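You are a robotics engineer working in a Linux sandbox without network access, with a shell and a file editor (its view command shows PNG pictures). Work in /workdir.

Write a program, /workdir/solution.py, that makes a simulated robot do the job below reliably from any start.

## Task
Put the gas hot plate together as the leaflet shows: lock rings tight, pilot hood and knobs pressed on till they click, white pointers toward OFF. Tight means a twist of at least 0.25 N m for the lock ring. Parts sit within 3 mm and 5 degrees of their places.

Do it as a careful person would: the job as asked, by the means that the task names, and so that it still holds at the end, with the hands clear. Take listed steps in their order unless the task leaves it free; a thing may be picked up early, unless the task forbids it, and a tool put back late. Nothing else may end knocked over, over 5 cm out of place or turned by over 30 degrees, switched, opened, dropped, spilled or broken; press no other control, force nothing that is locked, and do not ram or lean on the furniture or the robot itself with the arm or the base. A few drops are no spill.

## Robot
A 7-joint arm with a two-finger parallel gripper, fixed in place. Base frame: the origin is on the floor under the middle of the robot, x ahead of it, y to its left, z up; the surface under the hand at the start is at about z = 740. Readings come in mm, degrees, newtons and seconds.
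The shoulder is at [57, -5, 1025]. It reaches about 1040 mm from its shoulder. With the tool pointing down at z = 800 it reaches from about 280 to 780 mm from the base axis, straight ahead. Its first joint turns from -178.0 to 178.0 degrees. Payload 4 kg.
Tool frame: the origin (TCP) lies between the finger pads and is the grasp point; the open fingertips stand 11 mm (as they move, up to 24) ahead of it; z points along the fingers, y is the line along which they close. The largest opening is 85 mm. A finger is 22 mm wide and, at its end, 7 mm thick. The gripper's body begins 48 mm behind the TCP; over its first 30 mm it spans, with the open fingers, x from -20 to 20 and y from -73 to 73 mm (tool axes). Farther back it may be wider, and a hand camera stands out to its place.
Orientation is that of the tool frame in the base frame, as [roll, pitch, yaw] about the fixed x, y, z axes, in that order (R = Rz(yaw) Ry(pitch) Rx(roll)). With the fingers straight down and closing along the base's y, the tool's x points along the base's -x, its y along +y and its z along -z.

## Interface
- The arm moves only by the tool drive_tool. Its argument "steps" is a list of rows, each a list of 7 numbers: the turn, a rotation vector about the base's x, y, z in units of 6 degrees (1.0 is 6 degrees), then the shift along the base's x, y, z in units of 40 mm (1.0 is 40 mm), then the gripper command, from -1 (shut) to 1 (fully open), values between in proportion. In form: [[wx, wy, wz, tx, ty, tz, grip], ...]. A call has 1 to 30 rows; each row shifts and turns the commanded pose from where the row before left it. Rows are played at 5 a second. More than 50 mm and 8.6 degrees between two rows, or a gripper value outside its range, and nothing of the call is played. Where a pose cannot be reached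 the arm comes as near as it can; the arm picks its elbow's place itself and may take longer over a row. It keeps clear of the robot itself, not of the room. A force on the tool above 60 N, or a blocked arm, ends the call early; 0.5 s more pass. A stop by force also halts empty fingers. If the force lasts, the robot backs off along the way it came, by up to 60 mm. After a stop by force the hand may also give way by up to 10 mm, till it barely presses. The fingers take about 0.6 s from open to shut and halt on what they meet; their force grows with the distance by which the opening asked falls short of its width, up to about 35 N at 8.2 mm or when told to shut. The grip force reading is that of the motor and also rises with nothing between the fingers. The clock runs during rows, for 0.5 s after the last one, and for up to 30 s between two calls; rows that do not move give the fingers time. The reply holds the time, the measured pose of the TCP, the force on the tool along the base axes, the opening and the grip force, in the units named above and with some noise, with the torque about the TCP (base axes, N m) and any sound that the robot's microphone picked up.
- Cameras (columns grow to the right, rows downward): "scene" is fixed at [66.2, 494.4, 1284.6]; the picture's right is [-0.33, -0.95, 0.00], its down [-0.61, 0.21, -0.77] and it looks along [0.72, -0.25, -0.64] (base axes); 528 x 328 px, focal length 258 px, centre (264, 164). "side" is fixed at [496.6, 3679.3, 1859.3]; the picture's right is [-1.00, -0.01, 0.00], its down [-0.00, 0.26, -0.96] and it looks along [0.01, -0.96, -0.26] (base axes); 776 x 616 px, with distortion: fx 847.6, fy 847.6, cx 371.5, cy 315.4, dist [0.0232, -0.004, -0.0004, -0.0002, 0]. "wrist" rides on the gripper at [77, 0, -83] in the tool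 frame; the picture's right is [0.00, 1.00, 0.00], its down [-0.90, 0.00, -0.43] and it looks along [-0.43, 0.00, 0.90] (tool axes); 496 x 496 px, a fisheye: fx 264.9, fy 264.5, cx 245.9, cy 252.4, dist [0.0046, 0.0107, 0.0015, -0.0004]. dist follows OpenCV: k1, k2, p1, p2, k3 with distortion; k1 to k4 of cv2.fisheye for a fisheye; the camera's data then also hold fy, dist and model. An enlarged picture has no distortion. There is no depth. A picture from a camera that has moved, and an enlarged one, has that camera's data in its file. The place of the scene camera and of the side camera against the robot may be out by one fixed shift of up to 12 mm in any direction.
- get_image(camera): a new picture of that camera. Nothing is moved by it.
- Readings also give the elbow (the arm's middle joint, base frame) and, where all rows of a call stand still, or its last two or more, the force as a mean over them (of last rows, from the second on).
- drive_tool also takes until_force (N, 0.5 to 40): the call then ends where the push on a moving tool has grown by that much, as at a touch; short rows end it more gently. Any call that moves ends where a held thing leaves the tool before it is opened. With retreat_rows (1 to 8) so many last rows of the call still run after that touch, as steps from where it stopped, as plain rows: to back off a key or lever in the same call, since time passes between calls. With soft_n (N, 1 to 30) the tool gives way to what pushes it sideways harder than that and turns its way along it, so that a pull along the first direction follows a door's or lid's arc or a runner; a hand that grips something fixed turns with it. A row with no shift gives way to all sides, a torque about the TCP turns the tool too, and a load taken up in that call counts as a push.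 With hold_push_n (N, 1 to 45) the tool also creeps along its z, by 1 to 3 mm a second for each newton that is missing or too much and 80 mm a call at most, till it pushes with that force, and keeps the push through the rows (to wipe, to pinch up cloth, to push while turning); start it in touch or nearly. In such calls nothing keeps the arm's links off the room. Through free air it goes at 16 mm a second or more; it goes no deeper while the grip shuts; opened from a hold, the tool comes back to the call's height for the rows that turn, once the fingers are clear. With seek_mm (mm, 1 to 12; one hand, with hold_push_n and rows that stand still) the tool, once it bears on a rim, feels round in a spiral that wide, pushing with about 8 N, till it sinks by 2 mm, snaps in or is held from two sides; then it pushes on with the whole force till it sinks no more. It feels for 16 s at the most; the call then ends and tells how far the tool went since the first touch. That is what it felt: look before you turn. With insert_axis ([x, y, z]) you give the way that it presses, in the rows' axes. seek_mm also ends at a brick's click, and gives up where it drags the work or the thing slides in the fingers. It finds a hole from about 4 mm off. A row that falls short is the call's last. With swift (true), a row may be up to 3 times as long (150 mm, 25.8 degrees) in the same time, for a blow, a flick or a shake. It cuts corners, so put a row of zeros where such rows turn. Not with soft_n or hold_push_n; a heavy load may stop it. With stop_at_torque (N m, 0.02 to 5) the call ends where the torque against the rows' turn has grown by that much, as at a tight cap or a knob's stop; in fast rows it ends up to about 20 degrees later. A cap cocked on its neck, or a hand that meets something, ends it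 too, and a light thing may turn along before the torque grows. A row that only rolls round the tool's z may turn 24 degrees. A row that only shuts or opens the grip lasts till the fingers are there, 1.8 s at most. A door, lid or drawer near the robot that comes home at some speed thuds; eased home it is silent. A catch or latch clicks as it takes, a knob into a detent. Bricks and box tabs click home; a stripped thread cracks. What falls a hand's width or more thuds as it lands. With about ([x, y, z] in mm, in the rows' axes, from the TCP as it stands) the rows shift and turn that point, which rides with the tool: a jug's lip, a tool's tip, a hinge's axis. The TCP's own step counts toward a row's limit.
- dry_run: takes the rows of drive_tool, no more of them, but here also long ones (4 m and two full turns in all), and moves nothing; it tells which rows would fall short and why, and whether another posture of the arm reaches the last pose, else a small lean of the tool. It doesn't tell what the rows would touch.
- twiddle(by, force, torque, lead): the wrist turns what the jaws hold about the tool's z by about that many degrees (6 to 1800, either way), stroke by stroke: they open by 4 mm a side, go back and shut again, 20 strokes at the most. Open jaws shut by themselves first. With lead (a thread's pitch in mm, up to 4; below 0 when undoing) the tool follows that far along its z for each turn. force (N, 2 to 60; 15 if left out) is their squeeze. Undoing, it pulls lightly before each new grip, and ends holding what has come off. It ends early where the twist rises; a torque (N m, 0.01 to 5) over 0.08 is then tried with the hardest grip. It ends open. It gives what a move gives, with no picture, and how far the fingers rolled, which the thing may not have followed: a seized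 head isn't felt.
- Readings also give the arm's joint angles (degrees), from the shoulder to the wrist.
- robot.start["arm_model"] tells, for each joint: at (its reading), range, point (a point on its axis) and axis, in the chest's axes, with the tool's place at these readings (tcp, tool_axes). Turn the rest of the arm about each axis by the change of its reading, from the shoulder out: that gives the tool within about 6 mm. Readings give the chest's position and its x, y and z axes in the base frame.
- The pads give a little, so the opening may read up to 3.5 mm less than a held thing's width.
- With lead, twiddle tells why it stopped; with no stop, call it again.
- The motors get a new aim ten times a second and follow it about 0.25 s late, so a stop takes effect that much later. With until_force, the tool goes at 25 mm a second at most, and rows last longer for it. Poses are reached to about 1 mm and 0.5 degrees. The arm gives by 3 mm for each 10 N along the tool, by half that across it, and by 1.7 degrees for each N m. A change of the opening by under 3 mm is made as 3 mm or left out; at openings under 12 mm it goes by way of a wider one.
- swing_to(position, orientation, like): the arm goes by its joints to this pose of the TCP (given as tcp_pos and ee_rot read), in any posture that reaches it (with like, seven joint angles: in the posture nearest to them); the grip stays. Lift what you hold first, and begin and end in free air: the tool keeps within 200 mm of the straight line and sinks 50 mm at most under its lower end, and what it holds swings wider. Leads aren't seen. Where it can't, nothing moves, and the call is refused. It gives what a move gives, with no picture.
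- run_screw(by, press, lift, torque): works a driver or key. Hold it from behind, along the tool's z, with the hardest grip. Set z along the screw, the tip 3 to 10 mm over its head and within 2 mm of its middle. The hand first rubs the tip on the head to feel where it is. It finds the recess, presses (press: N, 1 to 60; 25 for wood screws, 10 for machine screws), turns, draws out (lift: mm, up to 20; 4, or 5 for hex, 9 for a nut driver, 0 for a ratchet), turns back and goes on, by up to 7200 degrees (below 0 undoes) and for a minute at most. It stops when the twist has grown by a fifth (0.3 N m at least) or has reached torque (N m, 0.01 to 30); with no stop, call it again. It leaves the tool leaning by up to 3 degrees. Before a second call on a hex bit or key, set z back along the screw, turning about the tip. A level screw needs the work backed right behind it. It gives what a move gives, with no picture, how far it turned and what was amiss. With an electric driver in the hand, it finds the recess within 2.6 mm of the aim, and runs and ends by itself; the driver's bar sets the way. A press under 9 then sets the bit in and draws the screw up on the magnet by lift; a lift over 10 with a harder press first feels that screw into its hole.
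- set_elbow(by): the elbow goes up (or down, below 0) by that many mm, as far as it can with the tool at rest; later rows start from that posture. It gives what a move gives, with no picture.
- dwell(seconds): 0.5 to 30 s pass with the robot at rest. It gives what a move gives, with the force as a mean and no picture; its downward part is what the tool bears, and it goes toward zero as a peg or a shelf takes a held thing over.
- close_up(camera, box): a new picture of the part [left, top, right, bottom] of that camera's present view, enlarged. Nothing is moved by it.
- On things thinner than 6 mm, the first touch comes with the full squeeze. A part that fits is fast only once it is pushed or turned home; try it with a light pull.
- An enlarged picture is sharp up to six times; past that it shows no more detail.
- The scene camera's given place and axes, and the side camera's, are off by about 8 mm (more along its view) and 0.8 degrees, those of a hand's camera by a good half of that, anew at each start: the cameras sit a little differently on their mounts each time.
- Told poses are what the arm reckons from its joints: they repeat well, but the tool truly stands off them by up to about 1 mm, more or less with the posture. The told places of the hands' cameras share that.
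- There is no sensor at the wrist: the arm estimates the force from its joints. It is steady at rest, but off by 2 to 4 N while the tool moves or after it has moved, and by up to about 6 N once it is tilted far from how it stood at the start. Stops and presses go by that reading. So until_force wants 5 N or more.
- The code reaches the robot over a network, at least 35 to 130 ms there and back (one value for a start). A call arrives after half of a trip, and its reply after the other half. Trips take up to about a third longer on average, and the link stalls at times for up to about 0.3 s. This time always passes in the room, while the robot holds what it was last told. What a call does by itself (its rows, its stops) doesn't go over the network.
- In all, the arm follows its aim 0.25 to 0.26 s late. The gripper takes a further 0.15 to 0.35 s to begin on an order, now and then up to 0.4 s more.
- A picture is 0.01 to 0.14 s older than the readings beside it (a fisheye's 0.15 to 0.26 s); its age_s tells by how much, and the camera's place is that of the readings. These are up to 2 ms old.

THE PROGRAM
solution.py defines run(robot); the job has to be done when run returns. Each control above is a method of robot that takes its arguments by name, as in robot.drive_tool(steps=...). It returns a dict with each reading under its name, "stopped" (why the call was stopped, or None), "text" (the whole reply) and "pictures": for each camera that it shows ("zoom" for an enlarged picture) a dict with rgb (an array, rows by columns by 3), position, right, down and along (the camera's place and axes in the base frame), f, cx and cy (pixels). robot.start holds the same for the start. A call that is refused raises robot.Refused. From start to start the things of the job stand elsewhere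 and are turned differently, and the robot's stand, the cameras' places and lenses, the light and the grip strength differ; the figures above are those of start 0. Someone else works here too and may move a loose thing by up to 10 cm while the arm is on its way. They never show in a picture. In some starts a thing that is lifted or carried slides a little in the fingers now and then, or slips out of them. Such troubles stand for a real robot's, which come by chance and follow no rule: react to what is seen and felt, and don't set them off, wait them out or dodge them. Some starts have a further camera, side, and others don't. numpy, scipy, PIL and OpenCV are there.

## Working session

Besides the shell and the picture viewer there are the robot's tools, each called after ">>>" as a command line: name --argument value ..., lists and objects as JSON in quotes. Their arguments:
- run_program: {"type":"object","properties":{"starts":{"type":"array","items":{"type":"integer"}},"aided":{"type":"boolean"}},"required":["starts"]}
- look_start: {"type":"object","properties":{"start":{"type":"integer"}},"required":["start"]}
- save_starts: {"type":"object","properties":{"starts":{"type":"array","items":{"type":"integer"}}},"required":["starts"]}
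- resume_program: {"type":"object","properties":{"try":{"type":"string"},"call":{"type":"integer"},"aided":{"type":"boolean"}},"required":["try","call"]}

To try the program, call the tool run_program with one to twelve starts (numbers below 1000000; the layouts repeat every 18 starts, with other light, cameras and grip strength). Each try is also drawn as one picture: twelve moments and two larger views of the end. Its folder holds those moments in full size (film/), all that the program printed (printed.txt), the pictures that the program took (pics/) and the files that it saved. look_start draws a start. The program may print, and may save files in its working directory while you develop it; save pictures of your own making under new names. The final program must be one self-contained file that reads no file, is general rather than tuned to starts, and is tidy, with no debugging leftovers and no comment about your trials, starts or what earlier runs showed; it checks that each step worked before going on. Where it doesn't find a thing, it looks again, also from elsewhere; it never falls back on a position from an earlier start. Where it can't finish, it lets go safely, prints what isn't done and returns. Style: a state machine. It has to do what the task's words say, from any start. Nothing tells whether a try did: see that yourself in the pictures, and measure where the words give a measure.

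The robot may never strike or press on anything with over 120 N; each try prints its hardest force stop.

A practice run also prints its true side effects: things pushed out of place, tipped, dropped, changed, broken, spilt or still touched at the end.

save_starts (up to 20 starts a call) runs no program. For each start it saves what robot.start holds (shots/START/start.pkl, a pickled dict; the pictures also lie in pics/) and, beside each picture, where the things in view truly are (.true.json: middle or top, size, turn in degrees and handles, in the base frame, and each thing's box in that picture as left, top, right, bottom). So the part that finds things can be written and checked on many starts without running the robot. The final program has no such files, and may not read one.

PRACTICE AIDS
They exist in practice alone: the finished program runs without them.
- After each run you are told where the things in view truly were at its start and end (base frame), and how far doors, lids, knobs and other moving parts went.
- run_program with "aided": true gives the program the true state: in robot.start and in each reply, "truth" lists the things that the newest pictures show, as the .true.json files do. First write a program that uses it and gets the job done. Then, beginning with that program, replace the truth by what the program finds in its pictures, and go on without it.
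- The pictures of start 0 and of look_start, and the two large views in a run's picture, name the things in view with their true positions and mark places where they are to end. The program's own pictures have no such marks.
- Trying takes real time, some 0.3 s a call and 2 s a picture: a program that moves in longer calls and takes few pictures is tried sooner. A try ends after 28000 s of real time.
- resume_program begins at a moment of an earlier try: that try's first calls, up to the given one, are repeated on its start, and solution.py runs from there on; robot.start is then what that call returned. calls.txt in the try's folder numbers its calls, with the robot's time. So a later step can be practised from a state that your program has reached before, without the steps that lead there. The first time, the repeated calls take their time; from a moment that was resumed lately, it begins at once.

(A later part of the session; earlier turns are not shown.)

>>> run_program --starts '[154,155,156,157,158,159,160,161,162]'

```text
start 154: the program ran to its end; ended at 808 s after 447 calls; force stops 0; side effects: none; picture: runs/041_start154/film.png
truly, at the start (base frame, mm): gas hot plate middle [488.0, -438.0, 786.0], turned -140.0 degrees; drip bowl middle [607.0, -80.0, 748.0], turned -139.0 degrees; large burner head middle [235.0, -412.0, 752.0], turned -135.0 degrees; large burner cap middle [407.0, -238.0, 747.0], turned -145.0 degrees; pan grate middle [730.0, -240.0, 771.0], turned 20.0 degrees; drip bowl middle [201.0, -556.0, 748.0], turned -112.0 degrees; small burner head middle [502.0, -168.0, 752.0], turned -119.0 degrees; small burner cap middle [287.0, -357.0, 747.0], turned 15.0 degrees; pan grate middle [295.0, -716.0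, 771.0], turned -40.0 degrees; lock ring middle [915.0, -176.0, 746.0], turned 58.0 degrees; gas knob middle [731.0, -8.0, 753.0], turned -150.0 degrees; lock ring middle [17.0, -690.0, 746.0], turned -94.0 degrees; gas knob middle [116.0, -720.0, 753.0], turned -61.0 degrees; pilot hood middle [332.0, -291.0, 749.0], turned -13.0 degrees
truly, at the end (base frame, mm): gas hot plate middle [488.0, -438.0, 786.0], turned -140.0 degrees; drip bowl middle [570.0, -392.0, 818.0], turned -174.0 degrees; large burner head middle [570.0, -393.0, 832.0], turned -113.0 degrees; large burner cap middle [570.0, -393.0, 844.0], turned -150.0 degrees; pan grate middle [428.0, -511.0, 833.0], turned -50.0 degrees; drip bowl middle [429.0, -511.0, 818.0], turned -100.0 degrees; small burner head middle [429.0, -511.0, 832.0], turned -154.0 degrees; small burner cap middle [429.0, -512.0, 844.0], turned 25.0 degrees; pan grate middle [569.0, -392.0, 833.0], turned -50.0 degrees; lock ring middle [570.0, -392.0, 819.0], turned 20.0 degrees; gas knob middle [498.0, -307.0, 827.0], turned -140.0 degrees; lock ring middle [429.0, -511.0, 819.0], turned -69.0 degrees; gas knob middle [357.0, -425.0, 827.0], turned -140.0 degrees; pilot hood middle [499.0, -451.0, 825.0], turned 129.0 degrees
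The hot plate is put together.

start 155: the program ran to its end; ended at 938 s after 525 calls; force stops 0; side effects: none; picture: runs/041_start155/film.png
truly, at the start (base frame, mm): gas hot plate middle [660.0, 40.0, 786.0], turned -90.0 degrees; drip bowl middle [524.0, 367.0, 748.0], turned 28.0 degrees; large burner head middle [443.0, -380.0, 752.0], turned 32.0 degrees; large burner cap middle [474.0, 128.0, 747.0], turned 4.0 degrees; pan grate middle [754.0, 337.0, 771.0], turned 6.0 degrees; drip bowl middle [608.0, -451.0, 748.0], turned -129.0 degrees; small burner head middle [452.0, 227.0, 752.0], turned -99.0 degrees; small burner cap middle [480.0, 15.0, 747.0], turned -3.0 degrees; pan grate middle [670.0, -247.0, 771.0], turned -87.0 degrees; lock ring middle [482.0, 533.0, 746.0], turned -83.0 degrees; gas knob middle [690.0, 549.0, 753.0], turned -139.0 degrees; lock ring middle [503.0, -272.0, 746.0], turned -106.0 degrees; gas knob middle [457.0, -113.0, 753.0], turned -63.0 degrees; pilot hood middle [537.0, -172.0, 749.0], turned -50.0 degrees
truly, at the end (base frame, mm): gas hot plate middle [660.0, 40.0, 786.0], turned -90.0 degrees; drip bowl middle [678.0, 133.0, 818.0], turned -2.0 degrees; large burner head middle [679.0, 133.0, 832.0], turned 88.0 degrees; large burner cap middle [679.0, 133.0, 844.0], turned 4.0 degrees; pan grate middle [679.0, 133.0, 833.0], turned 0.0 degrees; drip bowl middle [677.0, -51.0, 818.0], turned -84.0 degrees; small burner head middle [679.0, -52.0, 832.0], turned -127.0 degrees; small burner cap middle [679.0, -51.0, 844.0], turned -3.0 degrees; pan grate middle [679.0, -51.0, 833.0], turned -90.0 degrees; lock ring middle [678.0, -52.0, 819.0], turned -150.0 degrees; gas knob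 middle [566.0, -51.0, 827.0], turned -90.0 degrees; lock ring middle [678.0, 132.0, 819.0], turned -82.0 degrees; gas knob middle [566.0, 133.0, 827.0], turned -90.0 degrees; pilot hood middle [678.0, 40.0, 825.0], turned -163.0 degrees
PICK: the large burner head is not where it was
The hot plate is put together.

start 156: the program ran to its end; ended at 857 s after 497 calls; force stops 0; side effects: none; picture: runs/041_start156/film.png
truly, at the start (base frame, mm): gas hot plate middle [608.0, -65.0, 786.0], turned -97.0 degrees; drip bowl middle [449.0, 238.0, 748.0], turned -90.0 degrees; large burner head middle [392.0, -181.0, 752.0], turned -107.0 degrees; large burner cap middle [392.0, 11.0, 747.0], turned -177.0 degrees; pan grate middle [682.0, 260.0, 771.0], turned 146.0 degrees; drip bowl middle [471.0, -345.0, 748.0], turned -95.0 degrees; small burner head middle [367.0, 112.0, 752.0], turned 7.0 degrees; small burner cap middle [407.0, -95.0, 747.0], turned 118.0 degrees; pan grate middle [740.0, -380.0, 771.0], turned -118.0 degrees; lock ring middle [649.0, 483.0, 746.0], turned 38.0 degrees; gas knob middle [417.0, 365.0, 753.0], turned 20.0 degrees; lock ring middle [412.0, -539.0, 746.0], turned -110.0 degrees; gas knob middle [575.0, -490.0, 753.0], turned 155.0 degrees; pilot hood middle [426.0, 136.0, 749.0], turned -104.0 degrees
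truly, at the end (base frame, mm): gas hot plate middle [608.0, -65.0, 786.0], turned -97.0 degrees; drip bowl middle [636.0, 25.0, 818.0], turned -126.0 degrees; large burner head middle [636.0, 24.0, 832.0], turned -68.0 degrees; large burner cap middle [637.0, 23.0, 844.0], turned -168.0 degrees; pan grate middle [636.0, 24.0, 833.0], turned 83.0 degrees; drip bowl middle [613.0, -159.0, 818.0], turned -71.0 degrees; small burner head middle [615.0, -159.0, 832.0], turned -31.0 degrees; small burner cap middle [615.0, -160.0, 844.0], turned 111.0 degrees; pan grate middle [614.0, -159.0, 833.0], turned -97.0 degrees; lock ring middle [637.0, 24.0, 819.0], turned -27.0 degrees; gas knob middle [525.0, 37.0, 827.0], turned -97.0 degrees; lock ring middle [614.0, -159.0, 819.0], turned -86.0 degrees; gas knob middle [503.0, -145.0, 827.0], turned -97.0 degrees; pilot hood middle [625.0, -68.0, 825.0], turned 174.0 degrees
PICK: the drip bowl is not where it was
The hot plate is put together.

start 157: the program ran to its end; ended at 838 s after 465 calls; force stops 0; side effects: none; picture: runs/041_start157/film.png
truly, at the start (base frame, mm): gas hot plate middle [614.0, 311.0, 786.0], turned -51.0 degrees; drip bowl middle [295.0, 411.0, 748.0], turned -52.0 degrees; large burner head middle [541.0, 60.0, 752.0], turned -21.0 degrees; large burner cap middle [423.0, 197.0, 747.0], turned 103.0 degrees; pan grate middle [422.0, 607.0, 771.0], turned 124.0 degrees; drip bowl middle [746.0, 55.0, 748.0], turned -41.0 degrees; small burner head middle [361.0, 289.0, 752.0], turned -93.0 degrees; small burner cap middle [500.0, 141.0, 747.0], turned -16.0 degrees; pan grate middle [901.0, 173.0, 771.0], turned 122.0 degrees; lock ring middle [271.0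, 644.0, 746.0], turned 132.0 degrees; gas knob middle [236.0, 523.0, 753.0], turned -167.0 degrees; lock ring middle [991.0, -40.0, 746.0], turned 83.0 degrees; gas knob middle [654.0, -41.0, 753.0], turned -106.0 degrees; pilot hood middle [277.0, 287.0, 749.0], turned -115.0 degrees
truly, at the end (base frame, mm): gas hot plate middle [614.0, 312.0, 786.0], turned -51.0 degrees; drip bowl middle [570.0, 395.0, 818.0], turned -72.0 degrees; large burner head middle [570.0, 395.0, 832.0], turned 19.0 degrees; large burner cap middle [570.0, 395.0, 844.0], turned 112.0 degrees; pan grate middle [686.0, 252.0, 833.0], turned 129.0 degrees; drip bowl middle [687.0, 251.0, 818.0], turned -16.0 degrees; small burner head middle [686.0, 252.0, 832.0], turned -113.0 degrees; small burner cap middle [687.0, 253.0, 844.0], turned -8.0 degrees; pan grate middle [571.0, 395.0, 833.0], turned 129.0 degrees; lock ring middle [570.0, 394.0, 819.0], turned 139.0 degrees; gas knob middle [483.0, 323.0, 827.0], turned -51.0 degrees; lock ring middle [686.0, 252.0, 819.0], turned 87.0 degrees; gas knob middle [600.0, 181.0, 827.0], turned -51.0 degrees; pilot hood middle [628.0, 323.0, 825.0], turned -170.0 degrees
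The hot plate is put together.

start 158: the program ran to its end; ended at 857 s after 470 calls; force stops 0; side effects: none; picture: runs/041_start158/film.png
truly, at the start (base frame, mm): gas hot plate middle [611.0, -52.0, 786.0], turned -89.0 degrees; drip bowl middle [418.0, 257.0, 748.0], turned -88.0 degrees; large burner head middle [401.0, -181.0, 752.0], turned -81.0 degrees; large burner cap middle [402.0, 64.0, 747.0], turned -41.0 degrees; pan grate middle [666.0, 234.0, 771.0], turned 167.0 degrees; drip bowl middle [443.0, -339.0, 748.0], turned -95.0 degrees; small burner head middle [529.0, 250.0, 752.0], turned -140.0 degrees; small burner cap middle [439.0, -52.0, 747.0], turned -31.0 degrees; pan grate middle [670.0, -351.0, 771.0], turned 154.0 degrees; lock ring middle [508.0, 383.0, 746.0], turned -65.0 degrees; gas knob middle [428.0, 421.0, 753.0], turned 68.0 degrees; lock ring middle [484.0, -457.0, 746.0], turned -110.0 degrees; gas knob middle [401.0, -468.0, 753.0], turned 154.0 degrees; pilot hood middle [522.0, 168.0, 749.0], turned 136.0 degrees
truly, at the end (base frame, mm): gas hot plate middle [611.0, -52.0, 786.0], turned -89.0 degrees; drip bowl middle [630.0, -145.0, 818.0], turned -132.0 degrees; large burner head middle [629.0, 40.0, 832.0], turned -50.0 degrees; large burner cap middle [630.0, 40.0, 844.0], turned -56.0 degrees; pan grate middle [630.0, -144.0, 833.0], turned -180.0 degrees; drip bowl middle [628.0, 40.0, 818.0], turned -19.0 degrees; small burner head middle [631.0, -144.0, 832.0], turned -155.0 degrees; small burner cap middle [631.0, -144.0, 844.0], turned -46.0 degrees; pan grate middle [628.0, 40.0, 833.0], turned -180.0 degrees; lock ring middle [628.0, 40.0, 819.0], turned -126.0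 degrees; gas knob middle [516.0, 39.0, 827.0], turned -89.0 degrees; lock ring middle [630.0, -144.0, 819.0], turned -95.0 degrees; gas knob middle [518.0, -145.0, 827.0], turned -89.0 degrees; pilot hood middle [629.0, -52.0, 825.0], turned 164.0 degrees
The hot plate is put together.

start 159: the program ran to its end; ended at 935 s after 516 calls; force stops 0; side effects: none; picture: runs/041_start159/film.png
truly, at the start (base frame, mm): gas hot plate middle [595.0, 26.0, 786.0], turned 91.0 degrees; drip bowl middle [432.0, 316.0, 748.0], turned -93.0 degrees; large burner head middle [393.0, -165.0, 752.0], turned -176.0 degrees; large burner cap middle [416.0, -3.0, 747.0], turned -90.0 degrees; pan grate middle [750.0, 360.0, 771.0], turned 161.0 degrees; drip bowl middle [450.0, -307.0, 748.0], turned -11.0 degrees; small burner head middle [422.0, 142.0, 752.0], turned 33.0 degrees; small burner cap middle [402.0, -84.0, 747.0], turned 94.0 degrees; pan grate middle [685.0, -285.0, 771.0], turned 96.0 degrees; lock ring middle [564.0, 333.0, 746.0], turned 11.0 degrees; gas knob middle [572.0, 471.0, 753.0], turned -64.0 degrees; lock ring middle [440.0, -430.0, 746.0], turned 33.0 degrees; gas knob middle [526.0, -480.0, 753.0], turned 9.0 degrees; pilot hood middle [363.0, -8.0, 749.0], turned 6.0 degrees
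truly, at the end (base frame, mm): gas hot plate middle [595.0, 26.0, 786.0], turned 91.0 degrees; drip bowl middle [575.0, 118.0, 818.0], turned -124.0 degrees; large burner head middle [579.0, -66.0, 832.0], turned -160.0 degrees; large burner cap middle [580.0, -66.0, 844.0], turned -104.0 degrees; pan grate middle [575.0, 118.0, 833.0], turned 91.0 degrees; drip bowl middle [578.0, -67.0, 818.0], turned 20.0 degrees; small burner head middle [576.0, 117.0, 832.0], turned 34.0 degrees; small burner cap middle [577.0, 117.0, 844.0], turned 124.0 degrees; pan grate middle [579.0, -67.0, 833.0], turned 91.0 degrees; lock ring middle [576.0, 118.0, 819.0], turned -21.0 degrees; gas knob middle [688.0, 120.0, 827.0], turned 91.0 degrees; lock ring middle [579.0, -66.0, 819.0], turned 49.0 degrees; gas knob middle [691.0, -64.0, 827.0], turned 91.0 degrees; pilot hood middle [577.0, 26.0, 825.0], turned 80.0 degrees
The hot plate is put together.

start 160: the program ran to its end; ended at 1040 s after 555 calls; force stops 0; side effects: none; picture: runs/041_start160/film.png
truly, at the start (base frame, mm): gas hot plate middle [731.0, 111.0, 786.0], turned -86.0 degrees; drip bowl middle [518.0, 307.0, 748.0], turned 89.0 degrees; large burner head middle [682.0, -129.0, 752.0], turned 81.0 degrees; large burner cap middle [543.0, 140.0, 747.0], turned -68.0 degrees; pan grate middle [730.0, 400.0, 771.0], turned -90.0 degrees; drip bowl middle [552.0, -242.0, 748.0], turned -97.0 degrees; small burner head middle [518.0, 415.0, 752.0], turned -116.0 degrees; small burner cap middle [548.0, -63.0, 747.0], turned -11.0 degrees; pan grate middle [841.0, -254.0, 771.0], turned 140.0 degrees; lock ring middle [656.0, 561.0, 746.0], turned 82.0 degrees; gas knob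 middle [611.0, 437.0, 753.0], turned -25.0 degrees; lock ring middle [495.0, -378.0, 746.0], turned -146.0 degrees; gas knob middle [617.0, -397.0, 753.0], turned 40.0 degrees; pilot hood middle [511.0, 60.0, 749.0], turned -3.0 degrees
truly, at the end (base frame, mm): gas hot plate middle [732.0, 111.0, 786.0], turned -86.0 degrees; drip bowl middle [744.0, 204.0, 818.0], turned 105.0 degrees; large burner head middle [743.0, 204.0, 832.0], turned 175.0 degrees; large burner cap middle [744.0, 204.0, 844.0], turned -64.0 degrees; pan grate middle [744.0, 205.0, 833.0], turned -86.0 degrees; drip bowl middle [756.0, 20.0, 818.0], turned -78.0 degrees; small burner head middle [755.0, 20.0, 832.0], turned -157.0 degrees; small burner cap middle [756.0, 21.0, 844.0], turned -7.0 degrees; pan grate middle [756.0, 21.0, 833.0], turned -176.0 degrees; lock ring middle [743.0, 204.0, 819.0], turned 20.0 degrees; gas knob middle [644.0, 13.0, 827.0], turned -86.0 degrees; lock ring middle [756.0, 20.0, 819.0], turned -114.0 degrees; gas knob middle [632.0, 196.0, 827.0], turned -86.0 degrees; pilot hood middle [749.0, 112.0, 825.0], turned 167.0 degrees
SEAT: no clear way was found
SET_ASIDE: no clear way was found
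PICK: the drip bowl is not where it was
The hot plate is put together.

start 161: the program ran to its end; ended at 1038 s after 550 calls; force stops 0; side effects: none; picture: runs/041_start161/film.png
truly, at the start (base frame, mm): gas hot plate middle [706.0, 105.0, 786.0], turned -92.0 degrees; drip bowl middle [579.0, 406.0, 748.0], turned -95.0 degrees; large burner head middle [631.0, -290.0, 752.0], turned 85.0 degrees; large burner cap middle [518.0, 150.0, 747.0], turned 48.0 degrees; pan grate middle [775.0, 424.0, 771.0], turned -37.0 degrees; drip bowl middle [615.0, -168.0, 748.0], turned -104.0 degrees; small burner head middle [507.0, 262.0, 752.0], turned 58.0 degrees; small burner cap middle [519.0, -20.0, 747.0], turned 179.0 degrees; pan grate middle [788.0, -307.0, 771.0], turned -91.0 degrees; lock ring middle [698.0, 577.0, 746.0], turned 170.0 degrees; gas knob middle [498.0, 522.0, 753.0], turned -175.0 degrees; lock ring middle [529.0, -303.0, 746.0], turned -175.0 degrees; gas knob middle [760.0, -122.0, 753.0], turned -81.0 degrees; pilot hood middle [483.0, 359.0, 749.0], turned -134.0 degrees
truly, at the end (base frame, mm): gas hot plate middle [706.0, 105.0, 786.0], turned -92.0 degrees; drip bowl middle [726.0, 198.0, 818.0], turned -97.0 degrees; large burner head middle [727.0, 197.0, 832.0], turned 128.0 degrees; large burner cap middle [727.0, 197.0, 844.0], turned 168.0 degrees; pan grate middle [720.0, 13.0, 833.0], turned -92.0 degrees; drip bowl middle [721.0, 13.0, 818.0], turned -80.0 degrees; small burner head middle [721.0, 13.0, 832.0], turned 27.0 degrees; small burner cap middle [721.0, 14.0, 844.0], turned 178.0 degrees; pan grate middle [726.0, 196.0, 833.0], turned -92.0 degrees; lock ring middle [726.0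, 197.0, 819.0], turned 122.0 degrees; gas knob middle [609.0, 16.0, 827.0], turned -92.0 degrees; lock ring middle [721.0, 13.0, 819.0], turned -166.0 degrees; gas knob middle [614.0, 200.0, 827.0], turned -92.0 degrees; pilot hood middle [724.0, 105.0, 825.0], turned -166.0 degrees
SEAT: the part has slipped from the fingers
The hot plate is put together.

start 162: the program ran to its end; ended at 923 s after 506 calls; force stops 0; side effects: none; picture: runs/041_start162/film.png
truly, at the start (base frame, mm): gas hot plate middle [691.0, 48.0, 786.0], turned -86.0 degrees; drip bowl middle [535.0, 330.0, 748.0], turned -87.0 degrees; large burner head middle [498.0, -112.0, 752.0], turned -151.0 degrees; large burner cap middle [502.0, 143.0, 747.0], turned -104.0 degrees; pan grate middle [757.0, 435.0, 771.0], turned -18.0 degrees; drip bowl middle [565.0, -241.0, 748.0], turned -174.0 degrees; small burner head middle [480.0, 223.0, 752.0], turned -89.0 degrees; small burner cap middle [508.0, -10.0, 747.0], turned -126.0 degrees; pan grate middle [733.0, -246.0, 771.0], turned -89.0 degrees; lock ring middle [536.0, 476.0, 746.0], turned 120.0 degrees; gas knob middle [605.0, 462.0, 753.0], turned -2.0 degrees; lock ring middle [515.0, -486.0, 746.0], turned -108.0 degrees; gas knob middle [781.0, -392.0, 753.0], turned 37.0 degrees; pilot hood middle [745.0, 307.0, 749.0], turned 167.0 degrees
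truly, at the end (base frame, mm): gas hot plate middle [692.0, 48.0, 786.0], turned -86.0 degrees; drip bowl middle [704.0, 141.0, 818.0], turned -112.0 degrees; large burner head middle [703.0, 141.0, 832.0], turned -117.0 degrees; large burner cap middle [704.0, 142.0, 844.0], turned -100.0 degrees; pan grate middle [703.0, 142.0, 833.0], turned -86.0 degrees; drip bowl middle [717.0, -43.0, 818.0], turned -157.0 degrees; small burner head middle [716.0, -43.0, 832.0], turned -130.0 degrees; small burner cap middle [717.0, -42.0, 844.0], turned -136.0 degrees; pan grate middle [716.0, -42.0, 833.0], turned -86.0 degrees; lock ring middle [703.0, 141.0, 819.0], turned 96.0 degrees; gas knob middle [591.0, 133.0, 827.0], turned -86.0 degrees; lock ring middle [716.0, -43.0, 819.0], turned -95.0 degrees; gas knob middle [604.0, -51.0, 827.0], turned -86.0 degrees; pilot hood middle [709.0, 49.0, 825.0], turned -159.0 degrees
PICK: the gas knob is not where it was
The hot plate is put together.
```

>>> run_program --starts '[163,164,165,166,167,168,169,170,171]'

```text
start 163: the program ran to its end; ended at 1038 s after 529 calls; force stops 0; side effects: none; picture: runs/042_start163/film.png
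truly, at the start (base frame, mm): gas hot plate middle [602.0, -4.0, 786.0], turned -90.0 degrees; drip bowl middle [398.0, 301.0, 748.0], turned 89.0 degrees; large burner head middle [419.0, -180.0, 752.0], turned -96.0 degrees; large burner cap middle [519.0, 257.0, 747.0], turned -52.0 degrees; pan grate middle [673.0, 319.0, 771.0], turned 23.0 degrees; drip bowl middle [481.0, -289.0, 748.0], turned -91.0 degrees; small burner head middle [429.0, 417.0, 752.0], turned 1.0 degrees; small burner cap middle [419.0, -8.0, 747.0], turned -147.0 degrees; pan grate middle [677.0, -329.0, 771.0], turned -165.0 degrees; lock ring middle [475.0, 488.0, 746.0], turned 114.0 degrees; gas knob middle [573.0, 472.0, 753.0], turned -64.0 degrees; lock ring middle [430.0, -440.0, 746.0], turned -44.0 degrees; gas knob middle [624.0, -491.0, 753.0], turned -151.0 degrees; pilot hood middle [400.0, -71.0, 749.0], turned 96.0 degrees
truly, at the end (base frame, mm): gas hot plate middle [602.0, -4.0, 786.0], turned -90.0 degrees; drip bowl middle [620.0, -95.0, 818.0], turned 43.0 degrees; large burner head middle [621.0, 89.0, 832.0], turned -66.0 degrees; large burner cap middle [621.0, 89.0, 844.0], turned -82.0 degrees; pan grate middle [621.0, 89.0, 833.0], turned 0.0 degrees; drip bowl middle [621.0, 88.0, 818.0], turned -16.0 degrees; small burner head middle [620.0, -95.0, 832.0], turned -69.0 degrees; small burner cap middle [621.0, -95.0, 844.0], turned -162.0 degrees; pan grate middle [620.0, -95.0, 833.0], turned 180.0 degrees; lock ring middle [621.0, 88.0, 819.0], turned 66.0 degrees; gas knob middle [509.0, 89.0, 827.0], turned -90.0 degrees; lock ring middle [620.0, -96.0, 819.0], turned -29.0 degrees; gas knob middle [508.0, -95.0, 827.0], turned -90.0 degrees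; pilot hood middle [620.0, -4.0, 825.0], turned 165.0 degrees
PICK: the part has slipped from the fingers
SEAT: the part has slipped from the fingers
The hot plate is put together.

start 164: the program ran to its end; ended at 913 s after 508 calls; force stops 0; side effects: none; picture: runs/042_start164/film.png
truly, at the start (base frame, mm): gas hot plate middle [720.0, -11.0, 786.0], turned -93.0 degrees; drip bowl middle [523.0, 297.0, 748.0], turned -84.0 degrees; large burner head middle [490.0, -99.0, 752.0], turned -18.0 degrees; large burner cap middle [478.0, 46.0, 747.0], turned -149.0 degrees; pan grate middle [761.0, 294.0, 771.0], turned 27.0 degrees; drip bowl middle [507.0, -325.0, 748.0], turned -92.0 degrees; small burner head middle [522.0, 183.0, 752.0], turned 91.0 degrees; small burner cap middle [630.0, -250.0, 747.0], turned -120.0 degrees; pan grate middle [802.0, -321.0, 771.0], turned 2.0 degrees; lock ring middle [604.0, 429.0, 746.0], turned 61.0 degrees; gas knob middle [820.0, 439.0, 753.0], turned 121.0 degrees; lock ring middle [556.0, -488.0, 746.0], turned 171.0 degrees; gas knob middle [498.0, -179.0, 753.0], turned -61.0 degrees; pilot hood middle [559.0, 58.0, 749.0], turned -115.0 degrees
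truly, at the end (base frame, mm): gas hot plate middle [720.0, -11.0, 786.0], turned -93.0 degrees; drip bowl middle [743.0, 81.0, 818.0], turned -100.0 degrees; large burner head middle [743.0, 80.0, 832.0], turned 9.0 degrees; large burner cap middle [743.0, 81.0, 844.0], turned -137.0 degrees; pan grate middle [743.0, 80.0, 833.0], turned -4.0 degrees; drip bowl middle [734.0, -103.0, 818.0], turned -64.0 degrees; small burner head middle [733.0, -103.0, 832.0], turned 73.0 degrees; small burner cap middle [733.0, -103.0, 844.0], turned -49.0 degrees; pan grate middle [733.0, -104.0, 833.0], turned -3.0 degrees; lock ring middle [743.0, 80.0, 819.0], turned 6.0 degrees; gas knob middle [621.0, -98.0, 827.0], turned -93.0 degrees; lock ring middle [733.0, -104.0, 819.0], turned -163.0 degrees; gas knob middle [631.0, 86.0, 827.0], turned -93.0 degrees; pilot hood middle [738.0, -12.0, 825.0], turned 160.0 degrees
The hot plate is put together.

start 165: the program ran to its end; ended at 996 s after 527 calls; force stops 0; side effects: none; picture: runs/042_start165/film.png
truly, at the start (base frame, mm): gas hot plate middle [688.0, 56.0, 786.0], turned -84.0 degrees; drip bowl middle [541.0, 361.0, 748.0], turned -99.0 degrees; large burner head middle [449.0, -100.0, 752.0], turned -88.0 degrees; large burner cap middle [424.0, 156.0, 747.0], turned 180.0 degrees; pan grate middle [728.0, 404.0, 771.0], turned 166.0 degrees; drip bowl middle [503.0, -235.0, 748.0], turned -90.0 degrees; small burner head middle [444.0, 248.0, 752.0], turned -84.0 degrees; small burner cap middle [502.0, 31.0, 747.0], turned 84.0 degrees; pan grate middle [794.0, -287.0, 771.0], turned 118.0 degrees; lock ring middle [470.0, 525.0, 746.0], turned 50.0 degrees; gas knob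 middle [565.0, 476.0, 753.0], turned -96.0 degrees; lock ring middle [446.0, -359.0, 746.0], turned -156.0 degrees; gas knob middle [621.0, -415.0, 753.0], turned -167.0 degrees; pilot hood middle [518.0, 164.0, 749.0], turned 85.0 degrees
truly, at the end (base frame, mm): gas hot plate middle [688.0, 56.0, 786.0], turned -84.0 degrees; drip bowl middle [696.0, 150.0, 818.0], turned -125.0 degrees; large burner head middle [697.0, 150.0, 832.0], turned -66.0 degrees; large burner cap middle [697.0, 150.0, 844.0], turned 154.0 degrees; pan grate middle [717.0, -32.0, 833.0], turned -174.0 degrees; drip bowl middle [717.0, -34.0, 818.0], turned -52.0 degrees; small burner head middle [717.0, -33.0, 832.0], turned -123.0 degrees; small burner cap middle [717.0, -33.0, 844.0], turned 75.0 degrees; pan grate middle [697.0, 151.0, 833.0], turned -174.0 degrees; lock ring middle [696.0, 150.0, 819.0], turned -3.0 degrees; gas knob middle [585.0, 137.0, 827.0], turned -84.0 degrees; lock ring middle [716.0, -33.0, 819.0], turned -134.0 degrees; gas knob middle [605.0, -45.0, 827.0], turned -84.0 degrees; pilot hood middle [706.0, 58.0, 825.0], turned 78.0 degrees
PICK: the part has slipped from the fingers
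SEAT: the part has slipped from the fingers
The hot plate is put together.

start 166: the program ran to its end; ended at 825 s after 450 calls; force stops 0; side effects: none; picture: runs/042_start166/film.png
truly, at the start (base frame, mm): gas hot plate middle [741.0, -15.0, 786.0], turned 86.0 degrees; drip bowl middle [519.0, 282.0, 748.0], turned -85.0 degrees; large burner head middle [538.0, -116.0, 752.0], turned -64.0 degrees; large burner cap middle [497.0, 91.0, 747.0], turned -7.0 degrees; pan grate middle [766.0, 365.0, 771.0], turned -53.0 degrees; drip bowl middle [541.0, -286.0, 748.0], turned -89.0 degrees; small burner head middle [482.0, 163.0, 752.0], turned -83.0 degrees; small burner cap middle [514.0, -30.0, 747.0], turned -22.0 degrees; pan grate middle [755.0, -394.0, 771.0], turned 56.0 degrees; lock ring middle [614.0, 399.0, 746.0], turned -162.0 degrees; gas knob middle [495.0, 433.0, 753.0], turned 87.0 degrees; lock ring middle [546.0, -483.0, 746.0], turned 19.0 degrees; gas knob middle [536.0, -411.0, 753.0], turned 166.0 degrees; pilot hood middle [474.0, -193.0, 749.0], turned 52.0 degrees
truly, at the end (base frame, mm): gas hot plate middle [741.0, -15.0, 786.0], turned 86.0 degrees; drip bowl middle [730.0, 78.0, 818.0], turned -118.0 degrees; large burner head middle [716.0, -106.0, 832.0], turned -53.0 degrees; large burner cap middle [717.0, -105.0, 844.0], turned -27.0 degrees; pan grate middle [715.0, -105.0, 833.0], turned -94.0 degrees; drip bowl middle [716.0, -105.0, 818.0], turned -76.0 degrees; small burner head middle [730.0, 78.0, 832.0], turned -87.0 degrees; small burner cap middle [730.0, 79.0, 844.0], turned -12.0 degrees; pan grate middle [729.0, 79.0, 833.0], turned 86.0 degrees; lock ring middle [729.0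, 78.0, 819.0], turned 174.0 degrees; gas knob middle [841.0, 70.0, 827.0], turned 86.0 degrees; lock ring middle [716.0, -106.0, 819.0], turned 45.0 degrees; gas knob middle [828.0, -114.0, 827.0], turned 86.0 degrees; pilot hood middle [723.0, -14.0, 825.0], turned 175.0 degrees
The hot plate is put together.

start 167: the program ran to its end; ended at 891 s after 493 calls; force stops 0; side effects: none; picture: runs/042_start167/film.png
truly, at the start (base frame, mm): gas hot plate middle [676.0, -13.0, 786.0], turned -93.0 degrees; drip bowl middle [478.0, 281.0, 748.0], turned -90.0 degrees; large burner head middle [492.0, -170.0, 752.0], turned -102.0 degrees; large burner cap middle [454.0, 89.0, 747.0], turned -65.0 degrees; pan grate middle [750.0, 283.0, 771.0], turned -83.0 degrees; drip bowl middle [473.0, -290.0, 748.0], turned -82.0 degrees; small burner head middle [579.0, 246.0, 752.0], turned -82.0 degrees; small burner cap middle [471.0, -84.0, 747.0], turned 108.0 degrees; pan grate middle [712.0, -353.0, 771.0], turned 102.0 degrees; lock ring middle [470.0, 426.0, 746.0], turned -6.0 degrees; gas knob middle [645.0, 497.0, 753.0], turned -148.0 degrees; lock ring middle [513.0, -520.0, 746.0], turned 114.0 degrees; gas knob middle [435.0, -437.0, 753.0], turned -175.0 degrees; pilot hood middle [423.0, -22.0, 749.0], turned -179.0 degrees
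truly, at the end (base frame, mm): gas hot plate middle [676.0, -13.0, 786.0], turned -93.0 degrees; drip bowl middle [698.0, 80.0, 818.0], turned -125.0 degrees; large burner head middle [699.0, 79.0, 832.0], turned -73.0 degrees; large burner cap middle [699.0, 79.0, 844.0], turned -68.0 degrees; pan grate middle [698.0, 79.0, 833.0], turned -92.0 degrees; drip bowl middle [690.0, -106.0, 818.0], turned -52.0 degrees; small burner head middle [691.0, -105.0, 832.0], turned -144.0 degrees; small burner cap middle [691.0, -105.0, 844.0], turned 121.0 degrees; pan grate middle [690.0, -105.0, 833.0], turned 87.0 degrees; lock ring middle [698.0, 79.0, 819.0], turned -51.0 degrees; gas knob middle [586.0, 83.0, 827.0], turned -92.0 degrees; lock ring middle [690.0, -105.0, 819.0], turned 141.0 degrees; gas knob middle [578.0, -100.0, 827.0], turned -92.0 degrees; pilot hood middle [694.0, -13.0, 825.0], turned -165.0 degrees
The hot plate is put together.

start 168: the program ran to its end; ended at 1087 s after 589 calls; force stops 0; side effects: none; picture: runs/042_start168/film.png
truly, at the start (base frame, mm): gas hot plate middle [733.0, -36.0, 786.0], turned -85.0 degrees; drip bowl middle [563.0, 239.0, 748.0], turned -93.0 degrees; large burner head middle [542.0, -227.0, 752.0], turned -90.0 degrees; large burner cap middle [533.0, 63.0, 747.0], turned 134.0 degrees; pan grate middle [841.0, 271.0, 771.0], turned 22.0 degrees; drip bowl middle [552.0, -366.0, 748.0], turned -94.0 degrees; small burner head middle [515.0, 369.0, 752.0], turned 35.0 degrees; small burner cap middle [490.0, -105.0, 747.0], turned -74.0 degrees; pan grate middle [766.0, -365.0, 771.0], turned -89.0 degrees; lock ring middle [566.0, 469.0, 746.0], turned 60.0 degrees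; gas knob middle [667.0, 312.0, 753.0], turned 101.0 degrees; lock ring middle [711.0, -497.0, 746.0], turned -13.0 degrees; gas knob middle [552.0, -507.0, 753.0], turned -108.0 degrees; pilot hood middle [484.0, -38.0, 749.0], turned -3.0 degrees
truly, at the end (base frame, mm): gas hot plate middle [733.0, -35.0, 786.0], turned -85.0 degrees; drip bowl middle [744.0, 58.0, 818.0], turned -104.0 degrees; large burner head middle [744.0, 58.0, 832.0], turned -56.0 degrees; large burner cap middle [745.0, 58.0, 844.0], turned 152.0 degrees; pan grate middle [759.0, -126.0, 833.0], turned 4.0 degrees; drip bowl middle [758.0, -126.0, 818.0], turned -90.0 degrees; small burner head middle [759.0, -126.0, 832.0], turned -21.0 degrees; small burner cap middle [760.0, -125.0, 844.0], turned -70.0 degrees; pan grate middle [745.0, 58.0, 833.0], turned -86.0 degrees; lock ring middle [744.0, 58.0, 819.0], turned 11.0 degrees; gas knob middle [632.0, 49.0, 827.0], turned -86.0 degrees; lock ring middle [759.0, -126.0, 819.0], turned -56.0 degrees; gas knob middle [647.0, -134.0, 827.0], turned -86.0 degrees; pilot hood middle [751.0, -34.0, 825.0], turned -158.0 degrees
PICK: the drip bowl is not where it was
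SEAT: stopped in row 1: the held thing left the tool; the commanded pose is now the measured one
PICK: the part has slipped from the fingers
The hot plate is put together.

start 169: the program ran to its end; ended at 899 s after 482 calls; force stops 0; side effects: none; picture: runs/042_start169/film.png
truly, at the start (base frame, mm): gas hot plate middle [627.0, 59.0, 786.0], turned -91.0 degrees; drip bowl middle [462.0, 335.0, 748.0], turned -89.0 degrees; large burner head middle [399.0, -100.0, 752.0], turned -61.0 degrees; large burner cap middle [382.0, 146.0, 747.0], turned -104.0 degrees; pan grate middle [687.0, 424.0, 771.0], turned -68.0 degrees; drip bowl middle [481.0, -242.0, 748.0], turned -11.0 degrees; small burner head middle [404.0, 224.0, 752.0], turned -79.0 degrees; small burner cap middle [437.0, 2.0, 747.0], turned -93.0 degrees; pan grate middle [647.0, -225.0, 771.0], turned -92.0 degrees; lock ring middle [402.0, 445.0, 746.0], turned -157.0 degrees; gas knob middle [394.0, 540.0, 753.0], turned -77.0 degrees; lock ring middle [413.0, -379.0, 746.0], turned 60.0 degrees; gas knob middle [757.0, -345.0, 753.0], turned -95.0 degrees; pilot hood middle [427.0, 77.0, 749.0], turned 125.0 degrees
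truly, at the end (base frame, mm): gas hot plate middle [627.0, 59.0, 786.0], turned -91.0 degrees; drip bowl middle [649.0, 150.0, 818.0], turned -122.0 degrees; large burner head middle [648.0, 150.0, 832.0], turned -32.0 degrees; large burner cap middle [649.0, 150.0, 844.0], turned -120.0 degrees; pan grate middle [644.0, -34.0, 833.0], turned -91.0 degrees; drip bowl middle [643.0, -35.0, 818.0], turned 1.0 degrees; small burner head middle [644.0, -34.0, 832.0], turned -111.0 degrees; small burner cap middle [644.0, -34.0, 844.0], turned -95.0 degrees; pan grate middle [649.0, 150.0, 833.0], turned -91.0 degrees; lock ring middle [648.0, 150.0, 819.0], turned 157.0 degrees; gas knob middle [536.0, 153.0, 827.0], turned -92.0 degrees; lock ring middle [643.0, -34.0, 819.0], turned 91.0 degrees; gas knob middle [531.0, -31.0, 827.0], turned -92.0 degrees; pilot hood middle [645.0, 58.0, 825.0], turned 162.0 degrees
The hot plate is put together.

start 170: the program ran to its end; ended at 833 s after 474 calls; force stops 0; side effects: none; picture: runs/042_start170/film.png
truly, at the start (base frame, mm): gas hot plate middle [654.0, 118.0, 786.0], turned 94.0 degrees; drip bowl middle [511.0, 435.0, 748.0], turned -90.0 degrees; large burner head middle [394.0, -73.0, 752.0], turned -5.0 degrees; large burner cap middle [442.0, 173.0, 747.0], turned -166.0 degrees; pan grate middle [777.0, 484.0, 771.0], turned -119.0 degrees; drip bowl middle [453.0, -230.0, 748.0], turned 76.0 degrees; small burner head middle [423.0, 271.0, 752.0], turned -90.0 degrees; small burner cap middle [460.0, 78.0, 747.0], turned -89.0 degrees; pan grate middle [646.0, -221.0, 771.0], turned 105.0 degrees; lock ring middle [544.0, 546.0, 746.0], turned -9.0 degrees; gas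 knob middle [460.0, 537.0, 753.0], turned -11.0 degrees; lock ring middle [459.0, -437.0, 746.0], turned 29.0 degrees; gas knob middle [480.0, -367.0, 753.0], turned -12.0 degrees; pilot hood middle [428.0, -12.0, 749.0], turned 149.0 degrees
truly, at the end (base frame, mm): gas hot plate middle [654.0, 118.0, 786.0], turned 94.0 degrees; drip bowl middle [630.0, 209.0, 818.0], turned -129.0 degrees; large burner head middle [643.0, 25.0, 832.0], turned 15.0 degrees; large burner cap middle [643.0, 26.0, 844.0], turned 168.0 degrees; pan grate middle [630.0, 210.0, 833.0], turned -176.0 degrees; drip bowl middle [643.0, 26.0, 818.0], turned 128.0 degrees; small burner head middle [630.0, 209.0, 832.0], turned -101.0 degrees; small burner cap middle [631.0, 209.0, 844.0], turned -85.0 degrees; pan grate middle [643.0, 26.0, 833.0], turned 94.0 degrees; lock ring middle [630.0, 209.0, 819.0], turned -47.0 degrees; gas knob middle [741.0, 217.0, 827.0], turned 94.0 degrees; lock ring middle [643.0, 25.0, 819.0], turned 88.0 degrees; gas knob middle [755.0, 33.0, 827.0], turned 94.0 degrees; pilot hood middle [636.0, 117.0, 825.0], turned -176.0 degrees
The hot plate is put together.

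start 171: the program ran to its end; ended at 916 s after 498 calls; force stops 0; side effects: none; picture: runs/042_start171/film.png
truly, at the start (base frame, mm): gas hot plate middle [715.0, 115.0, 786.0], turned -96.0 degrees; drip bowl middle [651.0, 457.0, 748.0], turned -84.0 degrees; large burner head middle [490.0, -323.0, 752.0], turned 132.0 degrees; large burner cap middle [505.0, 158.0, 747.0], turned 41.0 degrees; pan grate middle [863.0, 490.0, 771.0], turned 82.0 degrees; drip bowl middle [539.0, -156.0, 748.0], turned -89.0 degrees; small burner head middle [500.0, 282.0, 752.0], turned -146.0 degrees; small burner cap middle [509.0, 28.0, 747.0], turned 95.0 degrees; pan grate middle [794.0, -265.0, 771.0], turned -176.0 degrees; lock ring middle [542.0, 510.0, 746.0], turned 81.0 degrees; gas knob middle [552.0, 609.0, 753.0], turned -5.0 degrees; lock ring middle [671.0, -397.0, 746.0], turned -170.0 degrees; gas knob middle [632.0, -310.0, 753.0], turned -104.0 degrees
truly, at the end (base frame, mm): gas hot plate middle [715.0, 115.0, 786.0], turned -96.0 degrees; drip bowl middle [744.0, 205.0, 818.0], turned -137.0 degrees; large burner head middle [744.0, 205.0, 832.0], turned -174.0 degrees; large burner cap middle [744.0, 205.0, 844.0], turned 49.0 degrees; pan grate middle [723.0, 21.0, 833.0], turned 84.0 degrees; drip bowl middle [724.0, 22.0, 818.0], turned -65.0 degrees; small burner head middle [722.0, 22.0, 832.0], turned -167.0 degrees; small burner cap middle [723.0, 22.0, 844.0], turned 104.0 degrees; pan grate middle [743.0, 205.0, 833.0], turned 174.0 degrees; lock ring middle [743.0, 205.0, 819.0], turned 45.0 degrees; gas knob middle [632.0, 217.0, 827.0], turned -96.0 degrees; lock ring middle [723.0, 22.0, 819.0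], turned -179.0 degrees; gas knob middle [611.0, 34.0, 827.0], turned -96.0 degrees; pilot hood middle [733.0, 113.0, 825.0], turned 172.0 degrees
The hot plate is put together.
```

View /workdir/runs/041_start160/film.png

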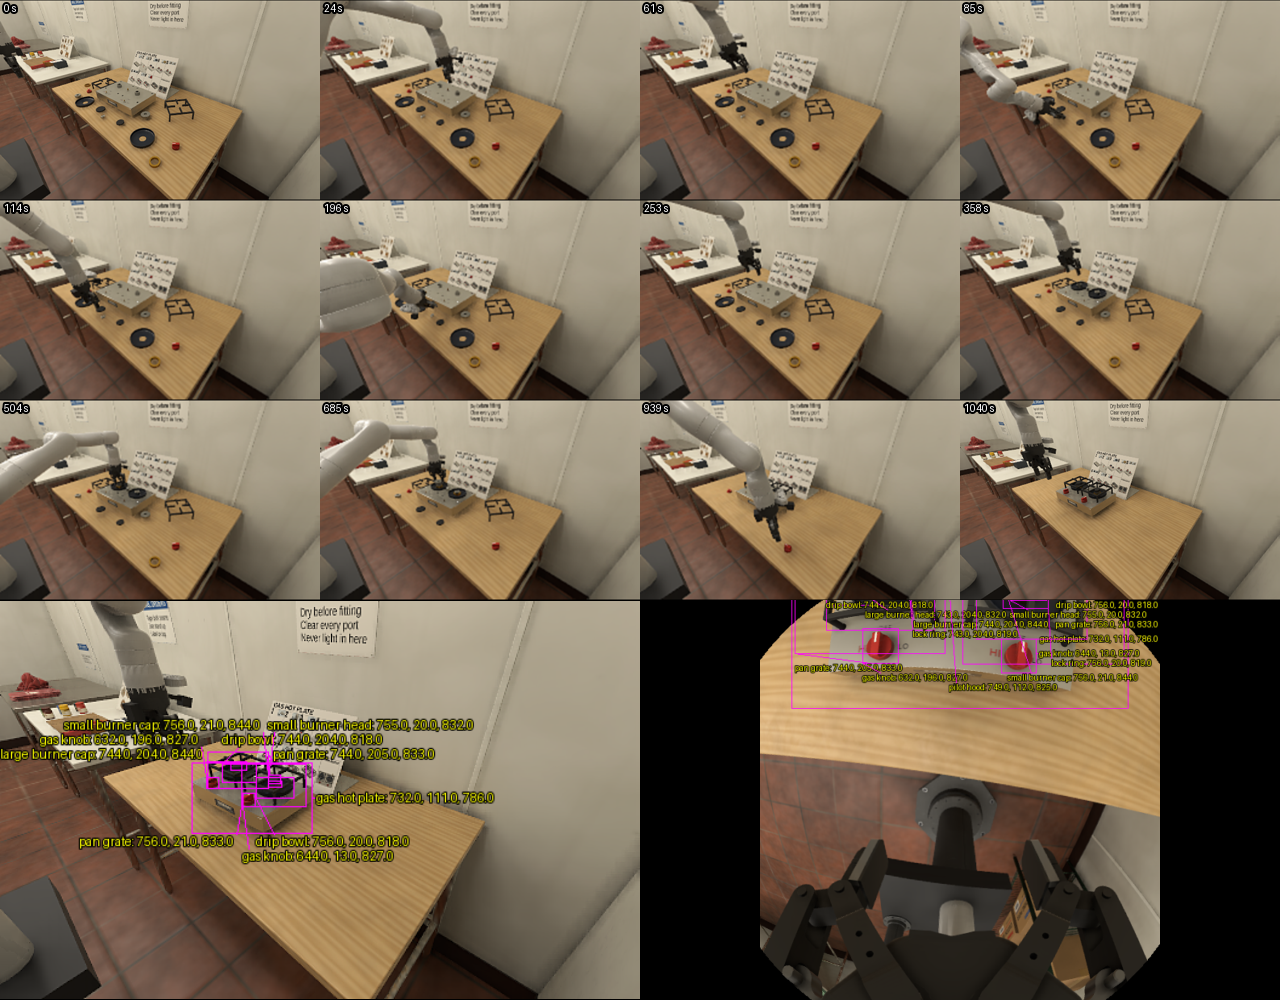

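```bash
cd /workdir/dev && python3 - <<'E'
s=open('final_check.py').read()
a=s.index('D={'); b=s.index('L,S=')
D='''D={
154:"488 -438 -140|570 -392,570 -393,570 -393,428 -511 -50,429 -511,429 -511,429 -512,569 -392 -50,570 -392,498 -307 -140,429 -511,357 -425 -140,499 -451",
155:"660 40 -90|678 133,679 133,679 133,679 133 0,677 -51,679 -52,679 -51,679 -51 -90,678 -52,566 -51 -90,678 132,566 133 -90,678 40",
156:"608 -65 -97|636 25,636 24,637 23,636 24 83,613 -159,615 -159,615 -160,614 -159 -97,637 24,525 37 -97,614 -159,503 -145 -97,625 -68",
157:"614 312 -51|570 395,570 395,570 395,686 252 129,687 251,686 252,687 253,571 395 129,570 394,483 323 -51,686 252,600 181 -51,628 323",
158:"611 -52 -89|630 -145,629 40,630 40,630 -144 -180,628 40,631 -144,631 -144,628 40 -180,628 40,516 39 -89,630 -144,518 -145 -89,629 -52",
159:"595 26 91|575 118,579 -66,580 -66,575 118 91,578 -67,576 117,577 117,579 -67 91,576 118,688 120 91,579 -66,691 -64 91,577 26",
160:"732 111 -86|744 204,743 204,744 204,744 205 -86,756 20,755 20,756 21,756 21 -176,743 204,644 13 -86,756 20,632 196 -86,749 112",
161:"706 105 -92|726 198,727 197,727 197,720 13 -92,721 13,721 13,721 14,726 196 -92,726 197,609 16 -92,721 13,614 200 -92,724 105",
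162:"692 48 -86|704 141,703 141,704 142,703 142 -86,717 -43,716 -43,717 -42,716 -42 -86,703 141,591 133 -86,716 -43,604 -51 -86,709 49",
163:"602 -4 -90|620 -95,621 89,621 89,621 89 0,621 88,620 -95,621 -95,620 -95 180,621 88,509 89 -90,620 -96,508 -95 -90,620 -4",
164:"720 -11 -93|743 81,743 80,743 81,743 80 -4,734 -103,733 -103,733 -103,733 -104 -3,743 80,621 -98 -93,733 -104,631 86 -93,738 -12",
165:"688 56 -84|696 150,697 150,697 150,717 -32 -174,717 -34,717 -33,717 -33,697 151 -174,696 150,585 137 -84,716 -33,605 -45 -84,706 58",
166:"741 -15 86|730 78,716 -106,717 -105,715 -105 -94,716 -105,730 78,730 79,729 79 86,729 78,841 70 86,716 -106,828 -114 86,723 -14",
167:"676 -13 -93|698 80,699 79,699 79,698 79 -92,690 -106,691 -105,691 -105,690 -105 87,698 79,586 83 -92,690 -105,578 -100 -92,694 -13",
168:"733 -35 -85|744 58,744 58,745 58,759 -126 4,758 -126,759 -126,760 -125,745 58 -86,744 58,632 49 -86,759 -126,647 -134 -86,751 -34",
169:"627 59 -91|649 150,648 150,649 150,644 -34 -91,643 -35,644 -34,644 -34,649 150 -91,648 150,536 153 -92,643 -34,531 -31 -92,645 58",
170:"654 118 94|630 209,643 25,643 26,630 210 -176,643 26,630 209,631 209,643 26 94,630 209,741 217 94,643 25,755 33 94,636 117",
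171:"715 115 -96|744 205,744 205,744 205,723 21 84,724 22,722 22,723 22,743 205 174,743 205,632 217 -96,723 22,611 34 -96,733 113"}
'''
open('final_check3.py','w').write(s[:a]+D+s[b:])
E
python3 final_check3.py; echo; cd ../runs; sed -n 1,3p 042_start163/calls.txt | cut -c1-250; grep -m3 twiddle 042_start163/calls.txt | cut -c1-300
for d in 041_* 042_*; do echo "$d snaps $(grep -c -i snap $d/calls.txt) torque-stops $(grep -c 'rose to the torque' $d/calls.txt) thuds $(grep -c -i thud $d/calls.txt) | $(tr '\n' ';' < $d/printed.txt | cut -c1-60)"; done; md5sum ../solution.py
```

```text
154 worst 1.5 mm 0 deg | 155 worst 1.6 mm 0 deg | 156 worst 2.0 mm 0 deg | 157 worst 1.6 mm 0 deg | 158 worst 2.3 mm 1 deg | 159 worst 2.0 mm 0 deg | 160 worst 1.7 mm 0 deg | 161 worst 2.3 mm 0 deg | 162 worst 1.3 mm 0 deg | 163 worst 1.2 mm 0 deg | 164 worst 1.1 mm 1 deg | 165 worst 2.0 mm 0 deg | 166 worst 1.4 mm 0 deg | 167 worst 2.4 mm 1 deg | 168 worst 1.8 mm 1 deg | 169 worst 2.2 mm 1 deg | 170 worst 1.7 mm 0 deg | 171 worst 1.6 mm 0 deg | 
1 8.0 s swing_to
2 9.1 s dwell
3 9.2 s get_image
165 290.6 s twiddle
166 341.9 s twiddle
198 435.9 s twiddle
041_start154 snaps 0 torque-stops 0 thuds 0 | The hot plate is put together.;
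041_start155 snaps 0 torque-stops 0 thuds 0 | PICK: the large burner head is not where it was;The hot plat
041_start156 snaps 0 torque-stops 0 thuds 0 | PICK: the drip bowl is not where it was;The hot plate is put
041_start157 snaps 0 torque-stops 0 thuds 0 | The hot plate is put together.;
041_start158 snaps 0 torque-stops 0 thuds 0 | The hot plate is put together.;
041_start159 snaps 0 torque-stops 0 thuds 0 | The hot plate is put together.;
041_start160 snaps 0 torque-stops 0 thuds 0 | SEAT: no clear way was found;SET_ASIDE: no clear way was fou
041_start161 snaps 0 torque-stops 0 thuds 0 | SEAT: the part has slipped from the fingers;The hot plate is
041_start162 snaps 0 torque-stops 0 thuds 0 | PICK: the gas knob is not where it was;The hot plate is put 
042_start163 snaps 0 torque-stops 0 thuds 0 | PICK: the part has slipped from the fingers;SEAT: the part h
042_start164 snaps 0 torque-stops 0 thuds 0 | The hot plate is put together.;
042_start165 snaps 0 torque-stops 0 thuds 0 | PICK: the part has slipped from the fingers;SEAT: the part h
042_start166 snaps 0 torque-stops 0 thuds 0 | The hot plate is put together.;
042_start167 snaps 0 torque-stops 0 thuds 0 | The hot plate is put together.;
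042_start168 snaps 0 torque-stops 0 thuds 0 | PICK: the drip bowl is not where it was;SEAT: stopped in row
042_start169 snaps 0 torque-stops 0 thuds 0 | The hot plate is put together.;
042_start170 snaps 0 torque-stops 0 thuds 0 | The hot plate is put together.;
042_start171 snaps 0 torque-stops 0 thuds 0 | The hot plate is put together.;
710791e1498b4160d98bd19eb5976aa6  ../solution.py
```

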